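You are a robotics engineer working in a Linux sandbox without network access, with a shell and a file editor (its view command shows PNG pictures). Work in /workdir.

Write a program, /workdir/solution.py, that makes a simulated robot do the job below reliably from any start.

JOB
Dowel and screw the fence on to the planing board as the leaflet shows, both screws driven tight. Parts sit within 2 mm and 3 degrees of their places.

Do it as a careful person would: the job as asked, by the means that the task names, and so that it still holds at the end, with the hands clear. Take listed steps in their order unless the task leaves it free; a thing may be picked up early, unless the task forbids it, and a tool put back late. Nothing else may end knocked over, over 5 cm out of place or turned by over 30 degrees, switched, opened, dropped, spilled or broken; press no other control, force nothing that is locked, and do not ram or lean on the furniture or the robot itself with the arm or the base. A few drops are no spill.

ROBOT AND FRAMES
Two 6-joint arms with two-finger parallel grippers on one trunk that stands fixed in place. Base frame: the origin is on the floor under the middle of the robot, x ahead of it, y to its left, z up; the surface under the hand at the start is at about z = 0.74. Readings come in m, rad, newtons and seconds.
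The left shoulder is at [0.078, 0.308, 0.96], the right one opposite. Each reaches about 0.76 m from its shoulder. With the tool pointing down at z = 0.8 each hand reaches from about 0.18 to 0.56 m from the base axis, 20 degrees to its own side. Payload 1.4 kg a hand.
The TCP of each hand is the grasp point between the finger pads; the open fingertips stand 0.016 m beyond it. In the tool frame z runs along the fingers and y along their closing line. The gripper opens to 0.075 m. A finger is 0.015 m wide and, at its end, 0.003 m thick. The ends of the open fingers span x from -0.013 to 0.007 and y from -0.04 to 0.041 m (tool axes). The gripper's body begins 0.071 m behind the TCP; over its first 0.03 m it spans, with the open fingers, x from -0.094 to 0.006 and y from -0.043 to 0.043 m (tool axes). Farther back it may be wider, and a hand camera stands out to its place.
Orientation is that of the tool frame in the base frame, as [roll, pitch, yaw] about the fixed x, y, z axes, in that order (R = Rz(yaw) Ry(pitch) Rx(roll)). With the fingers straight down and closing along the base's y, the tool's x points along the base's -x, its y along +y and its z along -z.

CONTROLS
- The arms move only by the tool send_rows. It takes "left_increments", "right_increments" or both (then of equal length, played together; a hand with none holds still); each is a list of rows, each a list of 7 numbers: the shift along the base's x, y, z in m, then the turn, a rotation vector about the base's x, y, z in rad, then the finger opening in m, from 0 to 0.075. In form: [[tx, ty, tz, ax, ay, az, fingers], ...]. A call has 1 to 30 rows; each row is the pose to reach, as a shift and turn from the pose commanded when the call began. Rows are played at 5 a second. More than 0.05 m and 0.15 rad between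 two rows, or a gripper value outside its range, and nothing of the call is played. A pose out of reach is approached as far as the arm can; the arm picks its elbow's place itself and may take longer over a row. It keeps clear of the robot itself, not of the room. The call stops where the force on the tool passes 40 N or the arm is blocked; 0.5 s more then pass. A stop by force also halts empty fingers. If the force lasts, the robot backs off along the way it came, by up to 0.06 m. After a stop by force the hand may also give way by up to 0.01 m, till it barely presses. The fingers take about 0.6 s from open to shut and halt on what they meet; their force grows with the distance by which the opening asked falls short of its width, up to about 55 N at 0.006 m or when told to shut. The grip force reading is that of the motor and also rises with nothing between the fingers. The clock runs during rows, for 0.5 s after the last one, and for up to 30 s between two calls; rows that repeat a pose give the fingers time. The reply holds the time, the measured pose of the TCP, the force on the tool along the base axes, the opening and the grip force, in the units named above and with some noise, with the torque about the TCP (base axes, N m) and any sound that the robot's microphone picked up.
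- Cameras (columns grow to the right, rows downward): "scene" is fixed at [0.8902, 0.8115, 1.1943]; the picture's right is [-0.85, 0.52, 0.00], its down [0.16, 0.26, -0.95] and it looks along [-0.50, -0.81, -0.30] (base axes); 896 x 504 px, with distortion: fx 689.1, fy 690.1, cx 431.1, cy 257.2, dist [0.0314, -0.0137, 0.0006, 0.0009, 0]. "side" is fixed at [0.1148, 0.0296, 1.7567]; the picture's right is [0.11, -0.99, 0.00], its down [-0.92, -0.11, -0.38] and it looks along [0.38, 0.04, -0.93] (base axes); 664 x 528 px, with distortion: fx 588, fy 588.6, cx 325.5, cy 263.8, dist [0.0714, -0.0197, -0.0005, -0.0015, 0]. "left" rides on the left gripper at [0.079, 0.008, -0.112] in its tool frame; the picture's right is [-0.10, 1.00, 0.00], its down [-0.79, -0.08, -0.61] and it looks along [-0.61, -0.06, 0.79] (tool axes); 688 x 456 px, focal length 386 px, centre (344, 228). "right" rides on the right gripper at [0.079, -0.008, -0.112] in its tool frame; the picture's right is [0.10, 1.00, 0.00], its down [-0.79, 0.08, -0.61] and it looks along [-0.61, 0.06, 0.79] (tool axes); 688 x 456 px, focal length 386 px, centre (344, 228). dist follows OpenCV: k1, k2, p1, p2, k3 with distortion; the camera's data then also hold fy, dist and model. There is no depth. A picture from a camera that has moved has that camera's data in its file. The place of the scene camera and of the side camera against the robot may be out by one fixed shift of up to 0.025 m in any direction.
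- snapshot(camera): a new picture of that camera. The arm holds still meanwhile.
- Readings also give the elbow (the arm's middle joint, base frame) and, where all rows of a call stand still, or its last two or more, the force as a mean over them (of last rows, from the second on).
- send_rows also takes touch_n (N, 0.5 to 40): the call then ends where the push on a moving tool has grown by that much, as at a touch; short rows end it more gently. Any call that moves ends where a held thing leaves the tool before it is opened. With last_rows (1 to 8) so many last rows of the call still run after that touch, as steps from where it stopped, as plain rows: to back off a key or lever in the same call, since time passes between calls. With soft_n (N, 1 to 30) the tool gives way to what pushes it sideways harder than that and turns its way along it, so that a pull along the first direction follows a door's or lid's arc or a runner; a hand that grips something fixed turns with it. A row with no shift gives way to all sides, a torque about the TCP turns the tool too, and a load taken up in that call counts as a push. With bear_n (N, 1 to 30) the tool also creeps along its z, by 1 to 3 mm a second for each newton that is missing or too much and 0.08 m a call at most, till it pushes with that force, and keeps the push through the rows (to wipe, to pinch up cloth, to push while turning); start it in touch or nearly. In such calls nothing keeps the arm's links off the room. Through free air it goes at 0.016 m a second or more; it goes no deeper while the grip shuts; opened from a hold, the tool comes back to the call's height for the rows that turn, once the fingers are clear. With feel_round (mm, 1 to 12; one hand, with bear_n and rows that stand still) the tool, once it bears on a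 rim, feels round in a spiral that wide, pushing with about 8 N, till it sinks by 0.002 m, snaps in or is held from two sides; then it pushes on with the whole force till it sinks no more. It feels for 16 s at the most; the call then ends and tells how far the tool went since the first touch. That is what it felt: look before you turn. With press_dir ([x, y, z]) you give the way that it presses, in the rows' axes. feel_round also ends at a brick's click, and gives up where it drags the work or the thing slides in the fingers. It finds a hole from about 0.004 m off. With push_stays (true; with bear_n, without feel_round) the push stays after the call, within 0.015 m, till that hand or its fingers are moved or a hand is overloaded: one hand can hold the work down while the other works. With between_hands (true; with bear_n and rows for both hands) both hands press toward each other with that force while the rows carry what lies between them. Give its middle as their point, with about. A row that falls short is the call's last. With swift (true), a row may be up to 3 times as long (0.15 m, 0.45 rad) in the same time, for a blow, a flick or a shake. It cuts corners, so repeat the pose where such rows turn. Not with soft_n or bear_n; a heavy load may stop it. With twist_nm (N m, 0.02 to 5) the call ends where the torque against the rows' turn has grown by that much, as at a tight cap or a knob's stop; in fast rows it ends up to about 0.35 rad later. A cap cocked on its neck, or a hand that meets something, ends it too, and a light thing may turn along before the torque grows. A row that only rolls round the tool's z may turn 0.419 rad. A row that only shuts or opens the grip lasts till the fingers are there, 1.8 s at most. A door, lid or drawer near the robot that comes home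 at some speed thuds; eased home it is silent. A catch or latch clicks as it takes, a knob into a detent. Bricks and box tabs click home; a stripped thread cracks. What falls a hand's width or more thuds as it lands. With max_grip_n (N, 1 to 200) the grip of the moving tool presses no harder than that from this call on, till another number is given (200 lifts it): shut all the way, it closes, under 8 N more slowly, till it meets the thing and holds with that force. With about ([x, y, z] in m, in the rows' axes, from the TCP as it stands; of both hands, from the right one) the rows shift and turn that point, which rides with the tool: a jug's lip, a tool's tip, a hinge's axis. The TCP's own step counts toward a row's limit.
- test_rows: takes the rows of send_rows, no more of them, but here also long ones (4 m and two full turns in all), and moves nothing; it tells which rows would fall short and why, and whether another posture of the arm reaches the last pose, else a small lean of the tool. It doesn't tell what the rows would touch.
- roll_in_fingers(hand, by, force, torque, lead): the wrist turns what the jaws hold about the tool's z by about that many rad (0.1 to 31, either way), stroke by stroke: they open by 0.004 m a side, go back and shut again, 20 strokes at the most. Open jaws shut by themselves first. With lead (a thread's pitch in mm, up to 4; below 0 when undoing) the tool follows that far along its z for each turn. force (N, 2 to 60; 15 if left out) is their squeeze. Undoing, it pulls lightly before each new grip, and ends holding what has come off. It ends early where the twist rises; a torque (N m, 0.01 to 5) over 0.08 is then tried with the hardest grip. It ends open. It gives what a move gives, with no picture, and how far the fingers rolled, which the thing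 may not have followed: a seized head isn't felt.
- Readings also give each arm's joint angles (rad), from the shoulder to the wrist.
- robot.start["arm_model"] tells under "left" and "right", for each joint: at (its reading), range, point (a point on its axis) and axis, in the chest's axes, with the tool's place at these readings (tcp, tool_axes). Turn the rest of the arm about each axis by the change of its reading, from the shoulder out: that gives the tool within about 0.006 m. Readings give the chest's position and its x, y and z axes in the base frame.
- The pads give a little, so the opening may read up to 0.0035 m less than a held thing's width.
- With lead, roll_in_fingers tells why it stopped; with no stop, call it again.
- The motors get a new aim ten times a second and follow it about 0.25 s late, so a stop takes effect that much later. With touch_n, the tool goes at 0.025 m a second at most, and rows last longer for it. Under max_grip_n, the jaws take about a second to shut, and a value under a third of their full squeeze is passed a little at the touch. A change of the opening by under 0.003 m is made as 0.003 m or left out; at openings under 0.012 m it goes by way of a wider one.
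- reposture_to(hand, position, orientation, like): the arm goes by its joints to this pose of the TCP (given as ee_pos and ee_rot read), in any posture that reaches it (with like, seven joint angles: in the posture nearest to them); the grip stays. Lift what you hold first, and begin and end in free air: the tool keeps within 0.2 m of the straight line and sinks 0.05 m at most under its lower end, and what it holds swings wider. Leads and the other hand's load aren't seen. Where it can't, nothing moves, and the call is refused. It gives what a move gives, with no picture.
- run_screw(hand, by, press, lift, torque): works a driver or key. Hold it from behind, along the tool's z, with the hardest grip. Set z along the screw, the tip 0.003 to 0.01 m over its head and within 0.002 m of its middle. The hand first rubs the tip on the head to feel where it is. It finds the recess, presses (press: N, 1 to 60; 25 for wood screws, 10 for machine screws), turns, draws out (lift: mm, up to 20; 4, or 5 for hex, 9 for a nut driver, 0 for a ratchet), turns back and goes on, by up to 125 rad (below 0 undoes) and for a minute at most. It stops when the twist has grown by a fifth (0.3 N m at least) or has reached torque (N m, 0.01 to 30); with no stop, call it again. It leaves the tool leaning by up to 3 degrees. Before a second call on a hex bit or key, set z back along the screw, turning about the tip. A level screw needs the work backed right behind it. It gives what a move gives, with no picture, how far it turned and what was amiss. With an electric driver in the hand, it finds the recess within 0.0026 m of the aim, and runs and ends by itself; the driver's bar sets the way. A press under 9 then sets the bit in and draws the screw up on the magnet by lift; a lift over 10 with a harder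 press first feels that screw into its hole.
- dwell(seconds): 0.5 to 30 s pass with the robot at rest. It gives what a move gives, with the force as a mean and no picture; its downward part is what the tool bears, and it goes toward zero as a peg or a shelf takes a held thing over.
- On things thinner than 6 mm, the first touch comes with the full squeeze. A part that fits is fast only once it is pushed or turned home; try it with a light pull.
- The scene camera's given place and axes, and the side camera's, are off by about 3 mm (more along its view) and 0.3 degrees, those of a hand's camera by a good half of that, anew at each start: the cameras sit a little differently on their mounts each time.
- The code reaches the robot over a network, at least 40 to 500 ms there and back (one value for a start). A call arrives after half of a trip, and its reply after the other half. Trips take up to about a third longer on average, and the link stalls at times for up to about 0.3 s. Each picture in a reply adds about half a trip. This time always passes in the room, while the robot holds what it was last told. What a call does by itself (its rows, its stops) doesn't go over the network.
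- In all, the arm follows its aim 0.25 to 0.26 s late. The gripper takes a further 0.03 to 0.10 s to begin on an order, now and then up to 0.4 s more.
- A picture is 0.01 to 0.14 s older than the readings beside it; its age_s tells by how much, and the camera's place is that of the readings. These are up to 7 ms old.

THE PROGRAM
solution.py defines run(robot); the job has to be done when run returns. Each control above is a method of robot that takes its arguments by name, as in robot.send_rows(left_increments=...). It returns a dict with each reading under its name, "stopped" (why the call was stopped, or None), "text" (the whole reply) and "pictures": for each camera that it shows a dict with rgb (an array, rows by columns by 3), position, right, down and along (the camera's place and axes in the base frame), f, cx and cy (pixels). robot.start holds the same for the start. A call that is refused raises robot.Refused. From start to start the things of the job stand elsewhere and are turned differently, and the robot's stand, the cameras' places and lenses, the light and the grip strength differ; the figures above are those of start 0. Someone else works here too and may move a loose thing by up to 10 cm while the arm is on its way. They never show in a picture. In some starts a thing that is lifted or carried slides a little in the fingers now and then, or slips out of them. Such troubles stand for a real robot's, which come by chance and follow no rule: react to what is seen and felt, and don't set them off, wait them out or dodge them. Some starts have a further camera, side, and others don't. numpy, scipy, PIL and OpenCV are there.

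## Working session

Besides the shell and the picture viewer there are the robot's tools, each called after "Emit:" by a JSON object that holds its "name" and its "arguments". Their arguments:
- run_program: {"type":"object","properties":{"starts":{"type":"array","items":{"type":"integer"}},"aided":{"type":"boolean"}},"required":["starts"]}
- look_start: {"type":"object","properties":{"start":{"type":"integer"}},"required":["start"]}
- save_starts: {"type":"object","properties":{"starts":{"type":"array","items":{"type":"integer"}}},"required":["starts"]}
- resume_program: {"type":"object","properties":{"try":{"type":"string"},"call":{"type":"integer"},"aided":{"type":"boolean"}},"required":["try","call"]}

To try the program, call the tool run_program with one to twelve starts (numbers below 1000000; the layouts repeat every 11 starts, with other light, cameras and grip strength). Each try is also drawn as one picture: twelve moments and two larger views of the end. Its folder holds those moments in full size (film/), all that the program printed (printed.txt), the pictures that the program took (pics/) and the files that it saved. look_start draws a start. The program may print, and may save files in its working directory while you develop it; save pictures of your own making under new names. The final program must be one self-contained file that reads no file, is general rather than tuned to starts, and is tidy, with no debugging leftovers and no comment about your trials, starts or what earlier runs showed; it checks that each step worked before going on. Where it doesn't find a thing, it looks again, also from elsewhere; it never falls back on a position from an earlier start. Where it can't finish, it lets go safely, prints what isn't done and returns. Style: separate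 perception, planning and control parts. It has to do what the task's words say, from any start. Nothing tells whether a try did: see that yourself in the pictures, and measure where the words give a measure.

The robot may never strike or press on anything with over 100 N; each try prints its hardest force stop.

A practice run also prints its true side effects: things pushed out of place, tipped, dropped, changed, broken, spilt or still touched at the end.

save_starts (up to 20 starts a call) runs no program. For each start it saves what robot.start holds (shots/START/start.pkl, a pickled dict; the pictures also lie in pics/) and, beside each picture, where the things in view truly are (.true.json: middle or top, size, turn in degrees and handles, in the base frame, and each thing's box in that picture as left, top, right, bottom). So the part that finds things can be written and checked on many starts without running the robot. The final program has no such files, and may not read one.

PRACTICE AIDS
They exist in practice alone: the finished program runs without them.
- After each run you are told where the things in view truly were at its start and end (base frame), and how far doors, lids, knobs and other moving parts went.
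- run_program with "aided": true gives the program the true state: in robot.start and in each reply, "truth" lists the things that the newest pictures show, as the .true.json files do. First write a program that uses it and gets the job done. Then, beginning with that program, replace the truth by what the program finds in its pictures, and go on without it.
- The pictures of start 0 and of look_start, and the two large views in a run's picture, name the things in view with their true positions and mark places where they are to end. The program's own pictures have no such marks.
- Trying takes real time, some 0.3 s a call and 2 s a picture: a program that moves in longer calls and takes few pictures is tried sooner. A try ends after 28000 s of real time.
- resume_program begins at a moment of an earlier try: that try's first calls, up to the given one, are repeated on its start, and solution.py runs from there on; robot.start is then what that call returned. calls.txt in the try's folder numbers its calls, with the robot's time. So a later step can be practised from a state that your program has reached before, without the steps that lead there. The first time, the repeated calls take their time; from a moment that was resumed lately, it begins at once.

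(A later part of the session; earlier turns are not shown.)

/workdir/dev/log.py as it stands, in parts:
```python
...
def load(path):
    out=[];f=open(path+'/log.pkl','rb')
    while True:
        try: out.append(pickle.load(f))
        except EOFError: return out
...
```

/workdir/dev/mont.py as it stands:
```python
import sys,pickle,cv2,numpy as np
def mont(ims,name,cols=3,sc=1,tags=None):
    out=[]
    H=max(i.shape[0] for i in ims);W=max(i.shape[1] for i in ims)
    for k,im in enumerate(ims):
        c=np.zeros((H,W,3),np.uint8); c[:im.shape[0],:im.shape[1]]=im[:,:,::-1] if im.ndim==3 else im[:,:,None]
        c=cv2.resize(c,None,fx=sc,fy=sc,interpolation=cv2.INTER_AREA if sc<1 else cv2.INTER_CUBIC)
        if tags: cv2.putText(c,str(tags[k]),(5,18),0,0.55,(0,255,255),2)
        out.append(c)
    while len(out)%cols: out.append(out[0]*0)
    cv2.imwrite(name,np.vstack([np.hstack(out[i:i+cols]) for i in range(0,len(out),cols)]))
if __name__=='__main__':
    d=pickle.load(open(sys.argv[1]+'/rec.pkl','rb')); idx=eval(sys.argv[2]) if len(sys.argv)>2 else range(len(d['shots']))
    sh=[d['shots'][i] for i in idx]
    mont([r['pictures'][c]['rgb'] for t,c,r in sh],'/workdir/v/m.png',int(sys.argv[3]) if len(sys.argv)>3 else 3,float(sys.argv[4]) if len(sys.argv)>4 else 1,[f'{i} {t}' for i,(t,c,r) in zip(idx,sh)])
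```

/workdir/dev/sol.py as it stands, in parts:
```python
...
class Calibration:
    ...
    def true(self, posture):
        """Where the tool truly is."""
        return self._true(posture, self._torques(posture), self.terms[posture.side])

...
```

```bash
cd /workdir; cat src/45_crew.py src/50_job.py
```

```text
# =============================================================================
# Control: both arms at the bench
# =============================================================================

def patch(near, far, right, left, height=TABLE):
    """Points spread over a rectangle."""
    return np.array(list(itertools.product(np.linspace(near, far, 4), np.linspace(right, left, 4), [height])))


class Crew:
    """Moves that keep clear of things; looking for things, taking them and putting them down."""

    BENCH = {"right": ((0.33, 0.62, -0.32, 0.10), (0.58, 0.80, -0.25, 0.12)),
             "left": ((0.33, 0.60, -0.05, 0.30), (0.55, 0.82, -0.10, 0.30))}

    def __init__(self, robot):
        self.link = Link(robot)
        arms = {side: Kinematics(robot.start["arm_model"][side], robot.start["chest position"]) for side in ("left", "right")}
        self.calibration = Calibration(arms)
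        self.left, self.right = (Hand(self.link, side, arms[side], self.calibration) for side in arms)
        self.scene = Scene(self.calibration)
        self.eyes = {}

    def other(self, hand):
        return self.right if hand is self.left else self.left

    def space(self, hand, without=None):
        return Space(hand, self.scene.heights(without), self.other(hand))

    def spaces(self, without=None):
        """The room that each hand has while the other is parked."""
        heights = self.scene.heights(without)
        return [Space(hand, heights) for hand in (self.right, self.left)]

    def move(self, hand, goal, opening=None, without=None):
        path = self.space(hand, without).route(goal, hand.asked if opening is None else opening)
        if path is None:
            raise Trouble(f"the {hand.side} arm has no clear way")
        hand.follow(path, opening)

    def park(self, hand):
        x, y, _ = hand.arm.base
        goal = pose(aim(0, 8 * DEG), (x + 0.24, y + 0.08 * np.sign(y), TABLE + 0.25))
        if gap(hand.tool, goal)[0] > 0.04:
            self.move(hand, goal)

    def look_at(self, hand, points, distance, turn=0.0, tilt=0.0):
        """A view of the points, with about that turn from the arm's own direction; None if the arm can't get one."""
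        self.park(self.other(hand))
        space = self.space(hand)
        goal = space.viewpoint(self.eyes[hand.side], points, distance, space.bearing(np.mean(points, 0)) + turn, tilt)
        path = None if goal is None else space.route(goal, 0)
        if path is None:
            return None
        hand.follow(path, 0)
        return hand.look()

    def first_survey(self):
        """Finds the bed, calibrates both arms on it, and takes stock of the bench."""
        scene, views = self.scene, []

        def look(hand, points, distance, turn=0, tilt=0):
            view = self.look_at(hand, points, distance, turn * DEG, tilt * DEG)
            if view:
                scene.calibrate(view)
                views.append(view)

        for hand in (self.left, self.right):
            hand.grip(0)
            self.eyes[hand.side] = hand.look()
        near, far = (patch(*area) for area in self.BENCH["right"])
        for hand, turn in ((self.right, 0), (self.right, 40), (self.right, -40), (self.left, 0)):
            if scene[BED] is None:
                look(hand, near, 0.4, turn, -10)
        if scene[BED] is None:
            raise Trouble("the bed is not to be seen")
        look(self.right, patch(0.48, 0.68, -0.48, -0.2, TABLE + 0.07), 0.33, 20, 10)
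        scene.take_stock(views, [BLOCK])
        look(self.right, far, 0.4, 0, 15)
        for turn, tilt in ((90, -30), (0, 30), (-90, -25)):
            look(self.right, scene.bed_points(), 0.25, turn, tilt)
        for turn, tilt in ((10, -5), (-20, 35)):
            look(self.left, scene.bed_points(), 0.32, turn, tilt)
        near, far = (patch(*area) for area in self.BENCH["left"])
        for points, distance, turn, tilt in ((near, 0.33, -60, -20), (near, 0.33, 30, -15), (far, 0.4, 0, 15), (far, 0.4, -50, 5)):
            look(self.left, points, distance, turn, tilt)
        for side in self.eyes:
            own = [view for view in views if view.side == side]
            pixel = find_fingertips(own) if len(own) > 2 else None
            if pixel is not None:
                self.calibration.add_fingertips(own[0], pixel)
        scene.frames[BED.name] = flat_pose(*self.calibration.marks[-1])
        scene.take_stock(views, [FENCE, STAND, BLOCK])

    def survey(self, boxes, attempt):
        """Looks the bench over again, each time from another side."""
        views, turn = [], (0, 35, -35)[attempt % 3] * DEG
        for hand in (self.left, self.right):
            views += [self.look_at(hand, patch(*area), 0.36, turn, 0) for area in self.BENCH[hand.side][::-1]]
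        self.scene.take_stock([view for view in views if view], [BED, *boxes])

    def sight(self, hand, box, distance=0.28, tilt=-10 * DEG):
        """Looks at a box from above, if need be from several sides; gives the view and the box's fit."""
        for turn, farther in ((0, 1), (50 * DEG, 1.3), (-50 * DEG, 1.3)):
            view = self.look_at(hand, corners(self.scene[box], box.size), distance * farther, turn, tilt)
            fit = view and (box.spot(view, self.scene[box]) or box.search([view]))
            if fit:
                self.scene.place(box, fit.world)
                return view, fit
        raise Trouble(f"the {box.name} is not to be seen")

    def hover(self, grip, without):
        """Brings the open hand over a grip and gives its view from there."""
        self.park(self.other(grip.hand))
        self.move(grip.hand, raised(grip.tool, HOVER), grip.opening, without)
        return grip.hand.look()

    def take(self, grip, thing, skin):
        """Comes down from the hover, shuts on a thing and lifts it. Gives the thing's pose in the tool frame."""
        hand, corner = grip.hand, lowest_corner(grip.tool[:3, :3])
        if grip.grounded:
            height = hand.touch(grip.tool, corner, 0.006, 0.0012, 1.5)
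        else:
            hand.settle(raised(grip.tool, 0.014), 0.003, [corner])
            hand.settle(grip.tool, 0.001, [corner])
            height = 0.0
        held = centred(inverse(hand.tool) @ raised(thing, height))
        width = hand.grip(0) if height < 0.006 else 0
        note("take", hand.side, "height", mm(height), "width", mm(width))
        if not grip.holding[0] < width < grip.holding[1]:
            hand.grip(grip.opening)
            hand.lift(HOVER)
            raise Trouble("the grip missed")
        hand.cargo, hand.held = apply(held, skin), held
        hand.lift(HOVER)

    def put(self, hand, place, opening):
        """Sets the held thing down at a place and lets go of it."""
        tool = place @ inverse(hand.held)
        self.move(hand, raised(tool, HOVER))
        height = hand.touch(tool, hand.held[:3, 3], 0.006, 0.003, 1.5)
        note("put", mm(height))
        self.release(hand, opening)

    def free(self, places):
        """After a mishap: takes both hands off the work, and sets what they still hold down at one of the places."""
        for hand in (self.right, self.left):
            if hand.held is not None and hand.opening < 0.002:
                hand.unload()
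            if hand.adrift or self.space(hand).clearance(hand.tool, hand.opening, hand.cargo) < 0.015:
                hand.lift(HOVER)
            if hand.held is not None:
                self.park(self.other(hand))
                space = self.space(hand)
                opening = min(0.075, hand.opening + 0.018)
                fitting = (place for place in both_ways(places) if space.allows(place @ inverse(hand.held), opening))
                self.put(hand, next(fitting, flattened(hand.tool @ hand.held, places[0][2, 3])), opening)

    @staticmethod
    def release(hand, opening):
        hand.unload()
        hand.play([hand.command] * 2, min(opening, hand.opening + 0.006))
        hand.grip(opening)
        hand.lift(HOVER)


# =============================================================================
# The job
# =============================================================================

def pecks(pitch):
    """Offsets at which to try a hole: the middle twice, then two rings."""
    rings = [(radius * pitch, angle) for radius, count in ((1, 6), (2, 10)) for angle in np.arange(count) * 2 * np.pi / count]
    return [np.zeros(3)] * 2 + [radius * np.array([np.cos(angle), np.sin(angle), 0]) for radius, angle in rings]


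class Dowelling:
    """Leaflet step 2. A dowel is laid on the bed, where the right hand has room to take it by one end."""

    def __init__(self, crew):
        self.crew, self.scene, self.hand = crew, crew.scene, crew.right

    def fit(self, hole):
        if hole not in self.scene.filled:
            self._take_upright(self._staged())
            self._insert(hole)
        self._press_home(hole)

    def recover(self, attempt):
        self.crew.free(dowel_places(self.scene[BED]))
        self.crew.survey([], attempt)

    def _staged(self):
        """A dowel that lies on the bed. The bed is searched first if the bench has too few."""
        scene = self.scene
        loose = [dowel for dowel in scene.dowels if not scene.over_bed(dowel[:3, 3])]
        dowel = self._see_on_bed() if len(loose) + len(scene.filled) < len(DOWEL_HOLES) else None
        if dowel is None or not any(upright_grips(self.crew.spaces(dowel)[0], dowel)):
            self._fetch()
            dowel = self._see_on_bed()
        if dowel is None:
            raise Trouble("the dowel is not on the bed")
        return dowel

    def _see_on_bed(self):
        for tilt in (-20, 0):
            view, bed = self.crew.sight(self.hand, BED, 0.22, tilt * DEG)
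            dowel = self.scene.sight_dowel_on_bed(view, bed)
            if dowel is not None:
                return dowel
        return None

    def _fetch(self):
        crew, scene = self.crew, self.scene
        for dowel in sorted(scene.dowels, key=lambda dowel: dowel[0, 3]):
            spaces = crew.spaces(dowel)
            grip, place = staging(dowel_grips(spaces, dowel), dowel, dowel_places(scene[BED]),
                                  lambda place: any(upright_grips(spaces[0], place)))
            if grip:
                break
        else:
            raise Trouble("no dowel is to be had")
        note("dowel", mm(dowel[:3, 3]), grip.hand.side, "cost", round(grip.cost, 2))
        seen = scene.sight_dowel(crew.hover(grip, dowel), dowel)
        note("seen", mm(seen[:3, 3] - dowel[:3, 3]), dg(wrap(yaw_of(seen) - yaw_of(dowel))))
        grip.follow(dowel, seen)
        crew.take(grip, seen, DOWEL_SKIN)
        scene.forget_dowel(seen)
        crew.put(grip.hand, place, grip.opening)
        scene.dowels.append(place)

    def _take_upright(self, dowel):
        grip = next(upright_grips(self.crew.spaces(dowel)[0], dowel), None)
        if grip is None:
            raise Trouble("the dowel lies badly")
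        self.crew.move(self.hand, raised(grip.tool, HOVER), grip.opening, dowel)
        forward = dowel[:3, 0] @ grip.tool[:3, 2] > 0
        self.crew.take(grip, dowel if forward else dowel @ pose(rot_z(np.pi)), DOWEL_SKIN)
        self.scene.forget_dowel(dowel)

    def _measure(self, goal):
        """The held dowel's pose in the tool frame, seen against the bench."""
        crew, hand = self.crew, self.hand
        space, tip = crew.spaces()[0], apply(goal @ hand.held, (DOWEL_LENGTH / 2, 0, 0))
        tools = (shifted(goal, spot + UP * 0.045 - tip) for spot in self.scene.bare_spots(tip))
        for tool in itertools.islice((tool for tool in tools if space.room(tool) > 0.005 and space.clearance(tool, 0.01) > 0.01), 0, 9, 8):
            crew.move(hand, tool)
            held = held_dowel(hand.look(), hand.held)
            if held is not None:
                return held
        raise Trouble("the dowel sits askew in the fingers")

    def _insert(self, hole):
        crew, scene, hand = self.crew, self.scene, self.hand
        goal = upright_over(crew.spaces()[0], hand.held, apply(scene[BED], DOWEL_HOLES[hole]))
        held = self._measure(goal)
        tip = apply(held, (DOWEL_LENGTH / 2, 0, 0))
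        crew.move(hand, raised(goal, 0.025))
        goal = self._aim(goal, held, hole)
        beside = shifted(goal, scene[BED][:3, 1] * 0.011)
        hand.touch(beside, tip, 0.008, 0.003, 3)
        surface = hand.press(beside, tip, [7])
        note("surface", mm(surface))
        hand.lift(0.01)
        for attempt, offset in enumerate(pecks(0.002)):
            if attempt == 1:
                goal = self._aim(goal, held, hole)
            target = shifted(goal, offset + UP * surface)
            hand.settle(raised(target, 0.003), 0.0008, [tip])
            hand.settle(raised(target, -0.003), 0.001, [tip], tries=2)
            note("off", mm(apply(hand.tool, tip) - apply(target, tip)))
            depths = [-hand.press(target, tip, [force]) for force in (3, 7)]
            if depths[-1] > 0.0012:
                depths.append(-hand.press(target, tip, [11]))
            note("peck", attempt, mm(depths))
            if depths[-1] > 0.0022:
                hand.ease()
                crew.release(hand, 0.026)
                scene.filled.append(hole)
                return
            hand.lift(0.01)
        raise Trouble("the dowel doesn't go into its hole")

    def _aim(self, goal, held, hole):
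        """The tool's pose with the dowel's end on the hole, from a view close above it."""
        self.hand.settle(raised(goal, 0.014), 0.002)
        bed = self.scene.sight_bed(self.hand.look())
        rotation = turn_between(goal[:3, :3] @ held[:3, 0], -bed[:3, 2]) @ goal[:3, :3]
        return pose(rotation, apply(bed, DOWEL_HOLES[hole]) - rotation @ apply(held, (DOWEL_LENGTH / 2, 0, 0)))

    def _press_home(self, hole):
        """Shoves the dowel down with the fingertips until it stands no higher than it should and sinks no more."""
        crew, scene, hand = self.crew, self.scene, self.hand
        top = DOWEL_HOLES[hole] + UP * DOWEL_PROUD
        goal = fingertips_on(crew.spaces()[0], apply(scene[BED], top), 0.006)
        crew.move(hand, raised(goal, 0.028), 0)
        last, shoves = 0.012, 0
        for _ in range(10):
            hand.settle(raised(goal, 0.024), 0.003)
            view = hand.look()
            bed = scene.sight_bed(view)
            if gapes(view, apply(bed, DOWEL_HOLES[hole])):
                scene.filled.remove(hole)
                raise Trouble("the dowel is not in its hole")
            goal = shifted(goal, apply(bed, top) - apply(goal, FINGER_END))
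            height = hand.feel(goal, FINGER_END, last, 0.0007)
            off = hand.miss(raised(goal, height), [FINGER_END])
            note("home", mm(height), "off", mm(off))
            if off > 0.0014 or height < -0.004:
                hand.lift(0.024 - height)
            elif shoves > 1 and height < 0.002 and (height > last - 0.0007 or height < -0.0005):
                hand.lift(HOVER)
                return
            else:
                hand.shove(raised(goal, max(0, height - 0.004)), FINGER_END, 26 if height > 0.005 else 37)
                last, shoves = height, shoves + 1
        raise Trouble("the dowel doesn't go home")


class Fencing:
    """Leaflet step 3. If the right hand can't take the fence by its middle where it lies, it is laid on the bed first."""

    def __init__(self, crew):
        self.crew, self.scene, self.hand = crew, crew.scene, crew.right

    def fit(self):
        if self._seating_grip(self.scene[FENCE]) is None:
            self._fetch()
        self._take(self._seating_grip(self.scene[FENCE]))
        self._seat()
        self._press_home()

    def recover(self, attempt):
        self.crew.free(fence_places(self.scene[BED]))
        self.crew.survey([FENCE], attempt)

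    def _seating_grip(self, fence):
        return next(seating_grips(self.crew.spaces(FENCE)[0], fence, self.scene[BED] @ FENCE_SEAT), None)

    def _take(self, grip):
        crew, scene = self.crew, self.scene
        if grip is None:
            raise Trouble("the fence can't be taken")
        before = scene[FENCE]
        fit = FENCE.spot(crew.hover(grip, FENCE), before)
        if fit is None:
            raise Trouble("the fence is no longer where it was")
        scene.place(FENCE, fit.world)
        note("fence", grip.hand.side, round(grip.cost, 2), fit.matched, fit.expected, mm(scene[FENCE][:3, 3] - before[:3, 3]))
        grip.follow(before, scene[FENCE])
        crew.take(grip, scene[FENCE], box_skin(FENCE_SIZE))
        scene.frames[FENCE.name] = None

    def _fetch(self):
        crew, scene = self.crew, self.scene
        grip, place = staging(fence_grips(crew.spaces(FENCE), scene[FENCE]), scene[FENCE], fence_places(scene[BED]), self._seating_grip)
        self._take(grip)
        crew.put(grip.hand, place, grip.opening)
        scene.place(FENCE, place)
        crew.sight(self.hand, FENCE)

    def _seat(self):
        crew, scene, hand = self.crew, self.scene, self.hand
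        space = crew.spaces()[0]
        seat = max((FENCE_SEAT @ pose(rot_z(turn)) for turn in (0, np.pi)), key=lambda seat: space.room(scene[BED] @ seat @ inverse(hand.held)))
        goal = raised(scene[BED] @ seat, DOWEL_PROUD) @ inverse(hand.held)
        crew.move(hand, raised(goal, 0.025))
        goal = self._aim(goal, seat)
        middle, holes = hand.held[:3, 3], apply(hand.held, apply(inverse(FENCE_SEAT), DOWEL_HOLES))
        beside = shifted(goal, scene[BED][:3, 1] * 0.009)
        hand.touch(beside, middle, 0.008, 0.003, 3)
        surface = hand.press(beside, middle, [7])
        note("surface", mm(surface), mm((apply(hand.tool, holes) - apply(beside, holes))))
        hand.lift(0.01)
        for attempt, offset in enumerate(pecks(0.002)):
            if attempt == 1:
                goal = self._aim(goal, seat)
            target = shifted(goal, offset + UP * surface)
            hand.settle(raised(target, 0.004), 0.0008, holes)
            hand.settle(raised(target, -0.003), 0.001, holes, tries=2)
            note("off", *mm(apply(hand.tool, holes) - apply(target, holes)))
            heights = []
            for force in (3, 7, 13, 20):
                hand.press(target, middle, [force])
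                heights.append((apply(hand.tool, holes) - apply(target, holes))[:, 2])
            note("peck", attempt, *mm(np.transpose(heights)))
            if max(heights[-1]) < -0.002:
                hand.ease()
                place = hand.tool @ hand.held
                crew.release(hand, 0.058)
                scene.place(FENCE, place)
                return
            hand.lift(0.01)
        raise Trouble("the fence doesn't go on to the dowels")

    def _aim(self, goal, seat):
        """The tool's pose with the fence's holes on the dowels, from one view of both the fence and the bed."""
        hand = self.hand
        hand.settle(raised(goal, 0.014), 0.002)
        view = hand.look()
        fit = FENCE.held(view, hand.held)
        if fit is None:
            raise Trouble("the fence sits askew in the fingers")
        note("held fence", fit.matched, fit.expected, mm(fit.in_tool[:3, 3] - hand.held[:3, 3]), dg(difference(fit.in_tool, hand.held)[3:]))
        hand.held = fit.in_tool
        covered = grow(view.outline(view.project(corners(fit.world, FENCE_SIZE))), 5)
        return raised(self.scene.sight_bed(view, covered) @ seat, DOWEL_PROUD) @ inverse(hand.held)

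    def _press_home(self):
        """Shoves on the fence over each dowel in turn, until both ends are down and sink no more."""
        crew, scene, hand = self.crew, self.scene, self.hand
        tops = apply(scene[BED], DOWEL_HOLES + UP * FENCE_SIZE[2])
        goals = [fingertips_on(crew.spaces()[0], top, 0.012) for top in tops]
        last, home = [0.014, 0.014], [False, False]
        for end in (1, 0) * 9:
            crew.move(hand, raised(goals[end], last[end] + 0.012), 0)
            height = hand.feel(goals[end], FINGER_END, last[end], 0.002)
            note("home", end, mm(height), mm(hand.miss(raised(goals[end], height), [FINGER_END])))
            if height < -0.008:
                raise Trouble("the fence is not on its seat")
            home[end] = last[end] - 0.0008 < height < 0.0025
            if all(home):
                hand.lift(HOVER)
                return
            hand.shove(raised(goals[end], max(0, height - 0.003)), FINGER_END, 48)
            last[end] = height
        raise Trouble("the fence doesn't go home")


class Screwing:
    """Leaflet step 4. The right hand holds the electric driver, whose magnet carries the screws; the left camera guides it."""

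    def __init__(self, crew):
        self.crew, self.scene, self.hand = crew, crew.scene, crew.right
        self.holster = None

    @property
    def bit(self):
        return self.hand.held[:3, 3]

    def _take_driver(self):
        crew, scene, hand = self.crew, self.scene, self.hand
        crew.sight(hand, BLOCK, 0.3, 15 * DEG)
        driver = scene[BLOCK] @ pose(place=BLOCK_BIT)
        grip = driver_grip(crew.spaces(BLOCK)[0], driver)
        crew.move(hand, shifted(grip.tool, -0.07 * unit(grip.tool[:3, 2] * (1, 1, 0))), grip.opening)
        hand.look()
        hand.settle(grip.tool, 0.0015)
        held = centred(inverse(hand.tool) @ driver)
        width = hand.grip(0)
        note("driver", mm(width))
        if not grip.holding[0] < width < grip.holding[1]:
            raise Trouble("the grip missed the driver")
        hand.look()
        self.holster = hand.tool
        hand.held, hand.cargo, hand.weight = held, apply(held, DRIVER_SKIN), [(-UP * DRIVER_WEIGHT, np.zeros(3))]
        for height in (0.02, 0.045, 0.07, 0.09):
            hand.settle(raised(self.holster, height), 0.002, [self.bit], tries=2)
        scene.driver_home = False
```

```bash
cd /workdir; cat dev/harness.py dev/off.py dev/e9.py dev/e14.py dev/log.py dev/fr.py dev/ed.py dev/build.py; ls runs | tail -8
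```

```text
import pickle,time,os,traceback,io
np.set_printoptions(precision=4,suppress=True,linewidth=170)
class Rec:
    def __init__(s,robot,base=0): s.r=robot; s.start=robot.start; s.Refused=robot.Refused; s.n=base; s.f=open('log.pkl','wb'); s.put('start',{},robot.start)
    def put(s,n,a,rep):
        r={k:v for k,v in rep.items() if k!='pictures'}
        r['pictures']={c:{**p,'rgb':cv2.imencode('.png',p['rgb'],[cv2.IMWRITE_PNG_COMPRESSION,1])[1]} for c,p in rep.get('pictures',{}).items()}
        r['n']=s.n; pickle.dump((n,a,r),s.f); s.f.flush()
    def __getattr__(s,n):
        def f(**a):
            rep=getattr(s.r,n)(**a); s.n+=1; s.put(n,a,rep); return rep
        return f
REC=[None]; NOTES=[None]
def extra(rep): return [l for l in rep['text'].split('\n') if not l.startswith(('left_','right_','chest','clock','right joints','left joints'))]
def mm(v,n=1): return np.round(np.asarray(v)*1000,n)
def dg(v,n=2): return np.round(np.asarray(v)/DEG,n)
def note(*a):
    if NOTES[0] is None: NOTES[0]=open('notes.txt','w')
    print(REC[0].n if REC[0] else '',*a,file=NOTES[0],flush=True)
class _P(pickle.Pickler):
    def persistent_id(s,o):
        if isinstance(o,Rec): return ('rec','')
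        if isinstance(o,type) and globals().get(o.__name__) is o: return ('g',o.__name__)
        if isinstance(o,Box): return ('g',o.name.upper())
class _U(pickle.Unpickler):
    def persistent_load(s,p): return REC[0] if p[0]=='rec' else globals()[p[1]]
_look=Hand.look
def _logged(self):
    v=_look(self)
    with open('views.pkl','ab') as f: pickle.dump(dict(n=REC[0].n,side=v.side,read=self.read,posture=v.posture.__dict__,opening=v.opening,terms={k:t.copy() for k,t in self.calibration.terms.items()},held=self.held,bench=dict(self.calibration.bench_colours)),f)
    return v
Hand.look=_logged
def checkpoint(job,tag):
    eyes=job.crew.eyes
    for v in eyes.values():
        for k in list(v.__dict__):
            if k in ('linear','red','blue','light'): del v.__dict__[k]
    job.crew.link.readings.pop('pictures',None)
    with open(f'{tag}.pkl','wb') as f: _P(f).dump((REC[0].n,job))
    note('CHECKPOINT',tag)
def restore(robot,path):
    REC[0]=Rec(robot); n,job=_U(open(path,'rb')).load(); REC[0].n=n; _fix(job); return job
def _fix(job):
    c=job.crew.calibration
    for h in (job.crew.left,job.crew.right): h.__dict__.setdefault('adrift',False)
    if not hasattr(c,'bench_colours'): c.bench_colours={'left':(np.array([-.04,-.39]),95),'right':(np.array([-.02,-.345]),100)}
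    return job
def start(robot):
    REC[0]=Rec(robot); return REC[0]
def tr(link,names,cam='side'):
    T=link.call('snapshot',camera=cam)['truth']
    note('  T',' | '.join(f"{t['name'][-6:]} {t.get('pivot',t['centre'])} y{t.get('yaw',t.get('now'))} t{t.get('tilt',t.get('axis'))}" for t in T if any(n in t['name'] for n in names)))
    return T
def st(h,tag=''):
    note(tag,'tcp',mm(h.tool[:3,3]),'F',h._reading('ft_force'),'M',np.array(h._reading('moment')),'w',mm(h.opening),h._reading('grasp_force'),extra(h.link.readings))
def guarded(f):
    def run(robot):
        try: f(robot)
        except Exception as e: note(traceback.format_exc()[-900:]); print('FAILED',repr(e))
    return run
class J: pass
def trace(cls,names,what,cam='scene'):
    for nm in names:
        def wrap_(f,nm=nm):
            def g(self,*a,**k):
                r=f(self,*a,**k); T=self.link.call('snapshot',camera=cam)['truth']
                note(nm,self.push and self.push[0][0][2],mm(self.tool[:3,3]),self._reading('ft_force'),mm(self.opening),'|'.join(f"{t.get('pivot',t['centre'])} y{t.get('yaw')} t{t.get('tilt')}" for t in T if what(t))); return r
            return g
        setattr(cls,nm,wrap_(getattr(cls,nm)))
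def persist(step,recover,n=4):
    for k in range(n):
        try: return step()
        except Trouble as t:
            note('TROUBLE',t); recover(k)
    raise Trouble('gave up')
import sys,pickle,json,glob; sys.path.insert(0,'/workdir/dev')
exec(''.join(open(f).read() for f in sorted(glob.glob('/workdir/src/*.py'))))
exec(open('/workdir/dev/harness.py').read())
from log import load,pic,last; from mont import mont
def note(*a): print('  note',*a)
def getjob(path): return _fix(_U(open(path,'rb')).load()[1])
def allof(path):
    out=[];f=open(path,'rb')
    while True:
        try: out.append(pickle.load(f))
        except EOFError: return out
def views(run):
    """call number -> function that gives the View as the program had it"""
    L={r['n']:r for n,a,r in load(run)}; out={}
    S=load(sorted(glob.glob('/workdir/runs/018_start0'))[0])[0][2]
    if 'arm_model' in L[min(L)]: S=L[min(L)]
    kin={s:Kinematics(S['arm_model'][s],S['chest position']) for s in ('left','right')}
    for d in allof(run+'/views.pkl'):
        def make(d=d,cal=None):
            if cal is None: cal=Calibration(kin); cal.terms=d['terms']; cal.bench_colours=dict(d.get('bench',{}))
            v=View(pic(L[d['n']]['pictures'][d['side']]),d['read'],Posture(**d['posture']),d['opening'],cal); v.held=d['held']; return v
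        out[d['n']]=make
    return out
def paint(v):
    im=v.rgb.copy()*.45
    for m,c in ((v.bench,(0,90,0)),(v.wood,(130,120,0)),(v.walnut,(140,0,0)),(v.floor,(0,0,130)),(v.gripper,(60,0,60))): im[m]+=c
    return im.clip(0,255).astype(np.uint8)
def dots(im,px,c,s=1,r=8):
    for p in np.reshape(px,(-1,2)):
        if np.all(np.abs(p)<3000): cv2.circle(im,tuple(np.round((p+.5)*s*8-4).astype(int)),r,c,-1,cv2.LINE_AA,3)
    return im
def rgb(v,s=1): return cv2.resize(v.rgb.astype(np.uint8),None,fx=s,fy=s,interpolation=cv2.INTER_CUBIC)
def show(ims,cols=2,scale=1,labels=None): mont(ims,'/workdir/v/m.png',cols,scale,labels or [str(i) for i in range(len(ims))])
def layout(k):
    T={}
    for f in glob.glob(f'/workdir/shots/{k}/pics/*.true.json'):
        for t in json.load(open(f))['things']:
            L=T.setdefault(t['name'],[])
            if not any(np.allclose(t['centre'],u['centre'],atol=.002) for u in L): L.append(t)
    return T
def yawtilt(T):
    z=T[:3,2]; y=T[:3,1]; yaw=np.arctan2(-y[0],y[1]); f=np.array([np.cos(yaw),np.sin(yaw),0]); return dg([yaw,np.arctan2(z@f,-z[2])],0)
def truecrew(k):
    class R: pass
    R.start=pickle.load(open(f'/workdir/shots/{k}/start.pkl','rb')); crew=Crew(R); S=crew.scene; S.clutter[:]=0; S.green[:]=True
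    T=pickle.load(open('/workdir/dev/layouts.pkl','rb'))[k]
    for n,L in T.items():
        for t in L:
            if 'size' not in t or 'foot_top_z' not in t: continue
            c=t['centre']; f=flat_pose(c[0],c[1],t['yaw']*DEG)
            if 'bed' in n: S.frames['bed']=flat_pose(c[0],c[1],wrap((t['yaw']-90)*DEG,np.pi))
            elif 'fence' in n: S.frames['fence']=f
            elif n=='tool block': S.frames['block']=f
            elif n=='screw stand': S.frames['stand']=f
            elif 'dowel' in n: S.dowels.append(flat_pose(c[0],c[1],(t['yaw']+90)*DEG,.744))
            elif 'screw' in n or c[0]>1.1 or abs(c[1])>.58: continue
            else:
                m=Plan.footprint(f,np.array(t['size'])); S.clutter[m]=np.maximum(S.clutter[m],min(.048,t['foot_top_z'][1]-.74))
    W=T.get('wood screw',[])
    if S[STAND] is None and len(W)==2:
        a,b=sorted((np.array(w['centre']) for w in W),key=lambda c:c[0]); y=np.arctan2(*(b-a)[1::-1]); S.frames['stand']=flat_pose(*a[:2],y)@pose(place=(-.015,0,0))
    return crew
@guarded
def run(robot):
    job=J(); job.crew=crew=Crew(start(robot)); S=scene=crew.scene
    crew.first_survey()
    note('clock',crew.link.readings['clock'],'sightings',len(crew.calibration.sightings),'misfit',round(crew.calibration.misfit),len(crew.calibration.marks))
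    for k,f in S.frames.items(): note(k,mm(f[:2,3]),dg(yaw_of(f)))
    for f in S.dowels: note('dowel',mm(f[:2,3]),dg(yaw_of(f)))
    checkpoint(job,'survey')
    D=Dowelling(crew)
    trace(Hand,['shove'],lambda t:'fence' in t['name'] and t['centre'][1]<-.2 or ('dowel' in t['name'] and t['tilt']<9))
    for hole in (0,1):
        persist(lambda:D.fit(hole),D.recover); checkpoint(job,f'dowel{hole}')
    F=Fencing(crew)
    persist(F.fit,F.recover); checkpoint(job,'fence')
def truth_guide(self,goal,target,box,above):
    crew,hand,left=self.crew,self.hand,self.crew.left
    hand.settle(raised(goal,above),0.002,[self.bit])
    pts=np.r_[corners(self.scene[box],box.size),target+np.outer(np.linspace(0,.08,8)+above-.01,UP)]
    for tool in crew.space(left).crosswise(crew.eyes['left'],pts,target):
        crew.move(left,tool,0); v=left.look(); note('view',yawtilt(tool),mm(v.camera[:3,3]-target))
    T=crew.link.call('snapshot',camera='scene')['truth']
    sh=[t for t in T if 'shaft' in t['name']][0]; note('shaft',sh,mm(apply(hand.tool,self.bit)),hand.tool[:3,:3]@hand.held[:3,2])
    return T,sh
def yawtilt(T):
    z=T[:3,2]; y=T[:3,1]; yaw=np.arctan2(-y[0],y[1]); f=np.array([np.cos(yaw),np.sin(yaw),0]); return dg([yaw,np.arctan2(z@f,-z[2])],0)
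@guarded
def run(robot):
    job=restore(robot,'/workdir/runs/037_start0/fence.pkl'); crew=job.crew; scene=crew.scene; hand=crew.right; left=crew.left
    tr(crew.link,['fence','dowel'],'scene')
    scene.place(FENCE,scene[BED]@FENCE_SEAT); hand.adrift=True; hand.lift(.01)
    job.S=S=Screwing(crew); S._take_driver(); tr(crew.link,['shaft','electric','block'],'scene'); checkpoint(job,'driver')
    head=apply(scene[STAND],STAND_HEADS[0]); goal=bit_over(crew.spaces()[0],hand.held,head)
    crew.move(hand,raised(goal,.03))
    T,sh=truth_guide(S,goal,head,STAND,.015)
    sc=min([t for t in T if 'wood screw' in t['name']],key=lambda t:t['centre'][0]); note(sc)
    d=np.array(sc['centre'])+UP*.018-sh['pivot']; goal=shifted(hand.tool,d); note('d',mm(d))
    h=hand.feel(goal,S.bit,0.002,0.0007); note('feel',mm(h),mm(apply(hand.tool,S.bit)-apply(goal,S.bit))); left.look(); tr(crew.link,['shaft','wood screw'],'scene')
    hand.ease()
    for z in (.012,.03,.05): hand.settle(raised(goal,z),.002,[S.bit],tries=2)
    left.look(); tr(crew.link,['shaft','wood screw'],'scene'); checkpoint(job,'screw')
    hand.cargo=np.r_[hand.cargo,apply(hand.held,[(0,0,-.034)])]
    mouth=apply(scene[FENCE],SCREW_HOLES[0]); goal=bit_over(crew.spaces()[0],hand.held,mouth+UP*.034)
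    crew.park(left); crew.move(hand,raised(goal,.03))
    T,sh=truth_guide(S,goal,mouth,FENCE,.015)
    fe=[t for t in T if 'fence' in t['name']][0]; m=np.array(fe['centre'])+UP*.011+rot_z(fe['yaw']*DEG)@[.02,0,0]; note(m,mouth)
    d=m+UP*.034-(np.array(sh['pivot'])-.034*np.array(sh['axis'])*(1,1,0)); goal=shifted(hand.tool,d); note('d',mm(d))
    hand.settle(raised(goal,.004),.0008,[S.bit]); 
    for z in (-.004,-.012,-.02): hand.settle(raised(goal,z),.001,[S.bit],tries=2); note(z,mm(apply(hand.tool,S.bit)-apply(goal,S.bit)))
    left.look(); tr(crew.link,['shaft','wood screw'],'scene'); job.goal=goal; checkpoint(job,'inhole')
    h=hand.feel(goal,S.bit,-0.022,0.001); note('feel',mm(h))
    for F in (6,9,12,12,14,14,16,16,16):
        hand.press(goal,S.bit,[F],hold=3); note(F,mm(apply(hand.tool,S.bit)-apply(goal,S.bit)),dg(difference(hand.tool,goal)[3:]),hand._reading('ft_force'),hand._reading('moment'),extra(crew.link.readings))
        T=tr(crew.link,['shaft','wood screw'],'scene')
        if hand.miss(raised(goal,hand.height(goal,S.bit)),[S.bit])>.008: break
    left.look(); hand.lift(.03); left.look(); tr(crew.link,['shaft','wood screw','fence'],'scene'); checkpoint(job,'driven')
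import os,sys,pickle,cv2,numpy as np,glob
sys.path.insert(0,'/workdir/dev')
from mont import mont
def load(path):
    out=[];f=open(path+'/log.pkl','rb')
    while True:
        try: out.append(pickle.load(f))
        except EOFError: return out
def pic(p): return {**p,'rgb':cv2.imdecode(p['rgb'],1)}
def last(k=1): return sorted(glob.glob('/workdir/runs/*'))[-k]
if __name__=='__main__':
    path=sys.argv[1] if sys.argv[1]!='-' else last()
    L=load(path); sh=[(r.get('n',i),a['camera'],r['pictures'][a['camera']]) for i,(n,a,r) in enumerate(L) if n=='snapshot' and a['camera'] in os.environ.get('CAM','left right')]
    print(path,' '.join(f'{i}{c[0:2]}' for i,c,p in sh))
    sel=eval(sys.argv[2]); sh=sh[sel] if isinstance(sel,slice) else [s for s in sh if s[0] in sel]
    crop=eval(sys.argv[5]) if len(sys.argv)>5 else (0,0,999,999)
    mont([pic(p)['rgb'][crop[1]:crop[3],crop[0]:crop[2]] for i,c,p in sh],'/workdir/v/m.png',int(sys.argv[3]),float(sys.argv[4]),[f'{i}{c}' for i,c,p in sh])
exec(open('/workdir/dev/off.py').read())
def rd(R,s): return pose(Rotation.from_euler('xyz',R[s+'_ee_rot']).as_matrix(),R[s+'_ee_pos'])
def moves(run,state=None):
    L=load(run); out=[]
    if state: c=getjob(state).crew; H={h.side:h for h in (c.left,c.right)}; kin={s:H[s].arm for s in H}; cmd={s:H[s].command for s in H}; R=dict(c.link.readings)
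    else: R=dict(L[0][2]); kin={s:Kinematics(R['arm_model'][s],R['chest position']) for s in ('left','right')}; cmd={s:rd(R,s) for s in kin}
    for n,a,r in L[1:]:
        if n!='send_rows': continue
        s='left' if 'left_increments' in a else 'right'; rows=np.array(a[s+'_increments']); k=kin[s]
        q0=k.joints(rd(R,s)); c0=k.joints(cmd[s]); C=np.array([k.joints(moved(cmd[s],x[:6])) for x in rows]); cmd[s]=moved(cmd[s],rows[-1,:6]); R.update(r)
        if r['stopped']: cmd[s]=rd(R,s); continue
        out.append(dict(n=r.get('n'),s=s,q0=q0,c0=c0,C=C,q=k.joints(rd(R,s)),F=np.array(R[s+'_ft_force']),tau=k.weight_torques(q0)))
    return out
def sub(f,a,b,n=1):
    f='/workdir/src/'+[x for x in __import__('os').listdir('/workdir/src') if x.startswith(str(f))][0] if isinstance(f,int) or len(f)<3 else f
    s=open(f).read(); assert s.count(a)>=1,(f,a); assert n==0 or s.count(a)==1,('many',f,a); open(f,'w').write(s.replace(a,b))
def between(f,a,b,new):
    f='/workdir/src/'+[x for x in __import__('os').listdir('/workdir/src') if x.startswith(str(f))][0]
    s=open(f).read(); i=s.index(a); j=s.index(b,i+1) if b else len(s); open(f,'w').write(s[:i]+new+s[j:])
import glob,sys
src=''.join(open(f).read() for f in sorted(glob.glob('/workdir/src/*.py')))
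open('/workdir/dev/sol.py','w').write(src)
if len(sys.argv)>1 and sys.argv[1]=='final': open('/workdir/solution.py','w').write(src)
elif len(sys.argv)>1:
    open('/workdir/solution.py','w').write(src+'\n'+open('/workdir/dev/harness.py').read()+'\n'+open(sys.argv[1]).read())
031_start0
032_start0
033_start0
034_start0
035_start0
036_start0
037_start0
038_start0
```

```bash
cd /workdir; cat runs/038_start0/notes.txt | cut -c1-420; python3 dev/log.py runs/038_start0 "slice(0,20)" 3 0.62
```

```text
380   T  fence [0.481, -0.264, 0.775] y-174.0 t0 |  dowel [0.534, -0.258, 0.763] y93.0 t0 |  dowel [0.429, -0.269, 0.764] y90.0 t0
387 driver 41.8
394   T driver [0.569, -0.369, 0.991] y0.0 t1 |  shaft [0.571, -0.369, 0.838] y0.3 t[-0.01, 0.0, 1.0] |  block [0.61, -0.37, 0.775] y0.0 t0 |  block [0.405, 0.273, 0.751] y-90.0 t0
394 CHECKPOINT driver
398 view [-119.   25.] [  7.7 232.2 162.8]
401 view [31. 25.] [-305.3   18.8  237.9]
402 shaft {'name': 'electric cross screwdriver shaft', 'centre': [0.449, 0.087, 0.84], 'moves': 'turns', 'axis': [-0.04, -0.03, 1.0], 'pivot': [0.451, 0.088, 0.791], 'now': 0.3, 'shut_open': [0.0, 360.0]} [441.5  86.9 796.9] [ 0.0015 -0.0063  1.    ]
402 {'name': 'wood screw', 'centre': [0.443, 0.083, 0.763], 'size': [0.008, 0.008, 0.036], 'yaw': 11.0, 'tilt': 2, 'foot_top_z': [0.745, 0.781]}
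402 d [ -8.  -5. -10.]
407 feel -0.0 [ 2.1  2.4 -0. ]
409   T  screw [0.443, 0.083, 0.763] y10.0 t1 |  screw [0.473, 0.088, 0.763] y11.0 t2 |  shaft [0.445, 0.085, 0.781] y-0.4 t[-0.04, -0.04, 1.0]
415   T  screw [0.443, 0.083, 0.763] y10.0 t2 |  screw [0.473, 0.088, 0.763] y11.0 t2 |  shaft [0.445, 0.085, 0.832] y-0.3 t[-0.04, -0.04, 1.0]
415 CHECKPOINT screw
421 view [ 6. 35.] [-256.1  120.9  165.2]
423 view [-69.  45.] [ 29.2 256.5  98.7]
424 shaft {'name': 'electric cross screwdriver shaft', 'centre': [0.473, -0.263, 0.877], 'moves': 'turns', 'axis': [-0.09, -0.01, 1.0], 'pivot': [0.477, -0.263, 0.828], 'now': -0.3, 'shut_open': [0.0, 360.0]} [ 462.3 -260.9  835.5] [-0.0026 -0.002   1.    ]
424 [ 0.4611 -0.2661  0.786 ] [ 0.461  -0.2616  0.786 ]
424 d [-19.   -3.4  -8. ]
427 -0.004 [-0.2  0.2 -3.3]
429 -0.012 [  0.2  -1.2 -10.7]
431 -0.02 [ -0.3   1.1 -19.9]
433   T  screw [0.443, 0.083, 0.763] y10.0 t2 |  screw [0.473, 0.088, 0.763] y11.0 t2 |  shaft [0.458, -0.265, 0.8] y-0.3 t[-0.09, -0.01, 1.0]
433 CHECKPOINT inhole
439 feel -36.4
440 6 [  5.3   0.6 -35.6] [-0.08 -0.95 -0.13] [2.4, 1.4, -0.2] [0.06, -0.4, 0.01] ['stops so far: 9, the hardest at 49 N']
441   T  screw [0.443, 0.083, 0.763] y10.0 t2 |  screw [0.473, 0.088, 0.763] y11.0 t2 |  shaft [0.461, -0.266, 0.783] y-0.3 t[-0.1, -0.01, 0.99]
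442 9 [  6.5   1.4 -34.9] [ 0.14 -1.01  0.07] [1.9, 0.3, 1.6] [0.11, -0.54, -0.03] ['stops so far: 9, the hardest at 49 N']
443   T  screw [0.443, 0.083, 0.763] y10.0 t2 |  screw [0.473, 0.088, 0.763] y11.0 t2 |  shaft [0.462, -0.266, 0.782] y-0.3 t[-0.1, -0.01, 1.0]
444 12 [  6.8   1.4 -34.7] [ 0.22 -1.01  0.31] [4.2, 0.9, 3.0] [0.13, -0.87, 0.03] ['stops so far: 9, the hardest at 49 N']
445   T  screw [0.443, 0.083, 0.763] y10.0 t2 |  screw [0.473, 0.088, 0.763] y11.0 t2 |  shaft [0.461, -0.266, 0.781] y-46.3 t[-0.1, -0.01, 1.0]
446 12 [  6.7   1.4 -34.8] [ 0.22 -1.01  0.3 ] [3.7, 0.5, 3.0] [0.11, -0.81, 0.0] ['stops so far: 9, the hardest at 49 N']
447   T  screw [0.443, 0.083, 0.763] y10.0 t2 |  screw [0.473, 0.088, 0.763] y11.0 t2 |  shaft [0.461, -0.266, 0.781] y-46.3 t[-0.1, -0.01, 1.0]
448 Traceback (most recent call last):
  File "solution.py", line 2163, in run
    try: f(robot)
         ~^^^^^^^
  File "solution.py", line 2219, in run
    hand.press(goal,S.bit,[F],hold=3); note(F,mm(apply(hand.tool,S.bit)-apply(goal,S.bit)),dg(difference(hand.tool,goal)[3:]),hand._reading('ft_force'),hand._reading('moment'),extra(crew.link.readings))
    ~~~~~~~~~~^^^^^^^^^^^^^^^^^^^^^^^
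  File "solution.py", line 1589, in press
    self.play(rows + rows[-1:] * hold)
    ~~~~~~~~~^^^^^^^^^^^^^^^^^^^^^^^^^
  File "solution.py", line 1530, in play
    raise Trouble(f"the {self.side} arm's move was cut short ({reply['stopped'] or 'out of reach'})")
<run_path>.Trouble: the right arm's move was cut short (stopped in row 6 (right hand): the arm was blocked; the commanded pose is now the measured one)

runs/038_start0 383ri 385ri 388ri 398le 401le 408le 414le 421le 423le 432le
```

View /workdir/v/m.png

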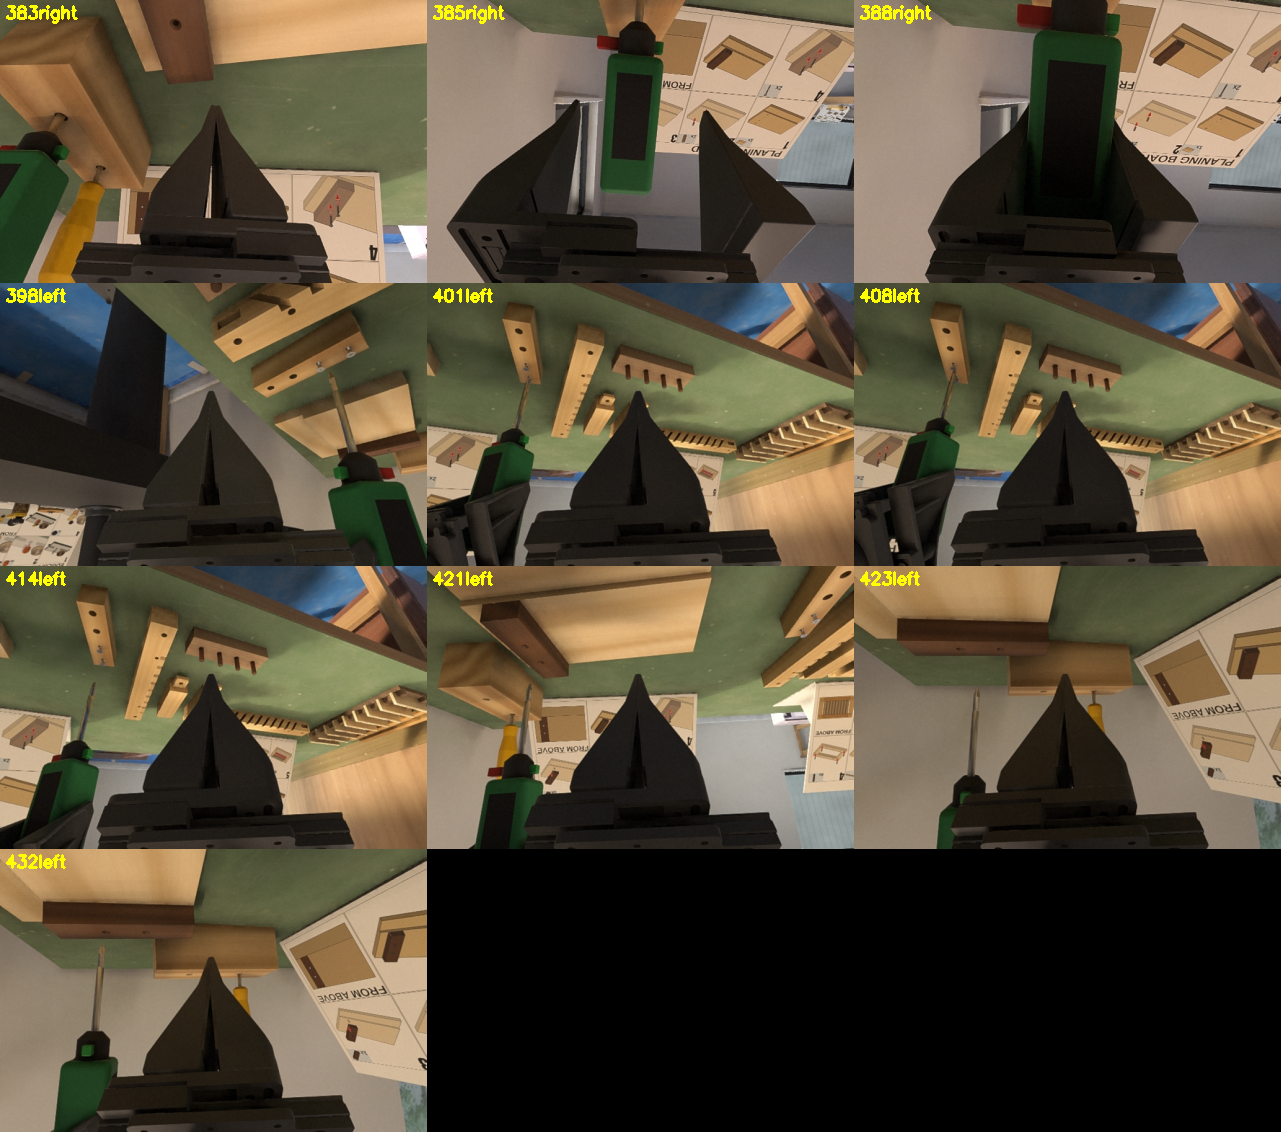

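```bash
cd /workdir; ls runs/038_start0 runs/038_start0/film start0/pics; python3 - <<'E'
import json
T=json.load(open('/workdir/shots/0/pics/000_scene.true.json'))
for t in T['things']:
    if any(k in t['name'] for k in ('driver','screw','block')): print(t)
E
```

```text
runs/038_start0:
calls.txt
driver.pkl
film
film.png
inhole.pkl
log.pkl
notes.txt
pics
printed.txt
screw.pkl
solution.py
views.pkl

runs/038_start0/film:
00_0s.png
01_33s.png
02_90s.png
03_132s.png
04_187s.png
05_261s.png
06_404s.png
07_561s.png
08_653s.png
09_690s.png
10_736s.png
11_745s.png

start0/pics:
000_left.json
000_left.png
000_right.json
000_right.png
000_scene.json
000_scene.png
000_side.json
000_side.png
{'name': 'wood screw', 'centre': [0.443, 0.083, 0.763], 'size': [0.008, 0.008, 0.036], 'yaw': 11.0, 'tilt': 2, 'foot_top_z': [0.745, 0.781], 'box': [425, 360, 431, 368]}
{'name': 'wood screw', 'centre': [0.473, 0.088, 0.763], 'size': [0.008, 0.008, 0.036], 'yaw': 11.0, 'tilt': 2, 'foot_top_z': [0.745, 0.781], 'box': [409, 366, 415, 375]}
{'name': 'peg block', 'centre': [0.405, 0.273, 0.751], 'size': [0.136, 0.04, 0.022], 'yaw': -90.0, 'tilt': 0, 'foot_top_z': [0.74, 0.762], 'box': [493, 403, 598, 485]}
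{'name': 'electric cross screwdriver', 'centre': [0.567, -0.371, 0.899], 'size': [0.042, 0.042, 0.134], 'yaw': 0.0, 'tilt': 0, 'foot_top_z': [0.832, 0.966], 'box': [214, 175, 248, 254]}
{'name': 'electric cross screwdriver shaft', 'centre': [0.567, -0.37, 0.795], 'moves': 'turns', 'axis': [0.0, -0.01, 1.0], 'pivot': [0.568, -0.37, 0.746], 'now': 0.0, 'shut_open': [0.0, 360.0], 'box': [233, 254, 238, 266]}
{'name': 'cross screwdriver', 'centre': [0.651, -0.37, 0.841], 'size': [0.032, 0.028, 0.19], 'yaw': 0.0, 'tilt': 1, 'foot_top_z': [0.746, 0.936], 'box': [171, 200, 194, 274]}
{'name': 'tool block', 'centre': [0.61, -0.37, 0.775], 'size': [0.19, 0.07, 0.07], 'yaw': 0.0, 'tilt': 0, 'foot_top_z': [0.74, 0.81], 'box': [150, 256, 274, 325]}
```

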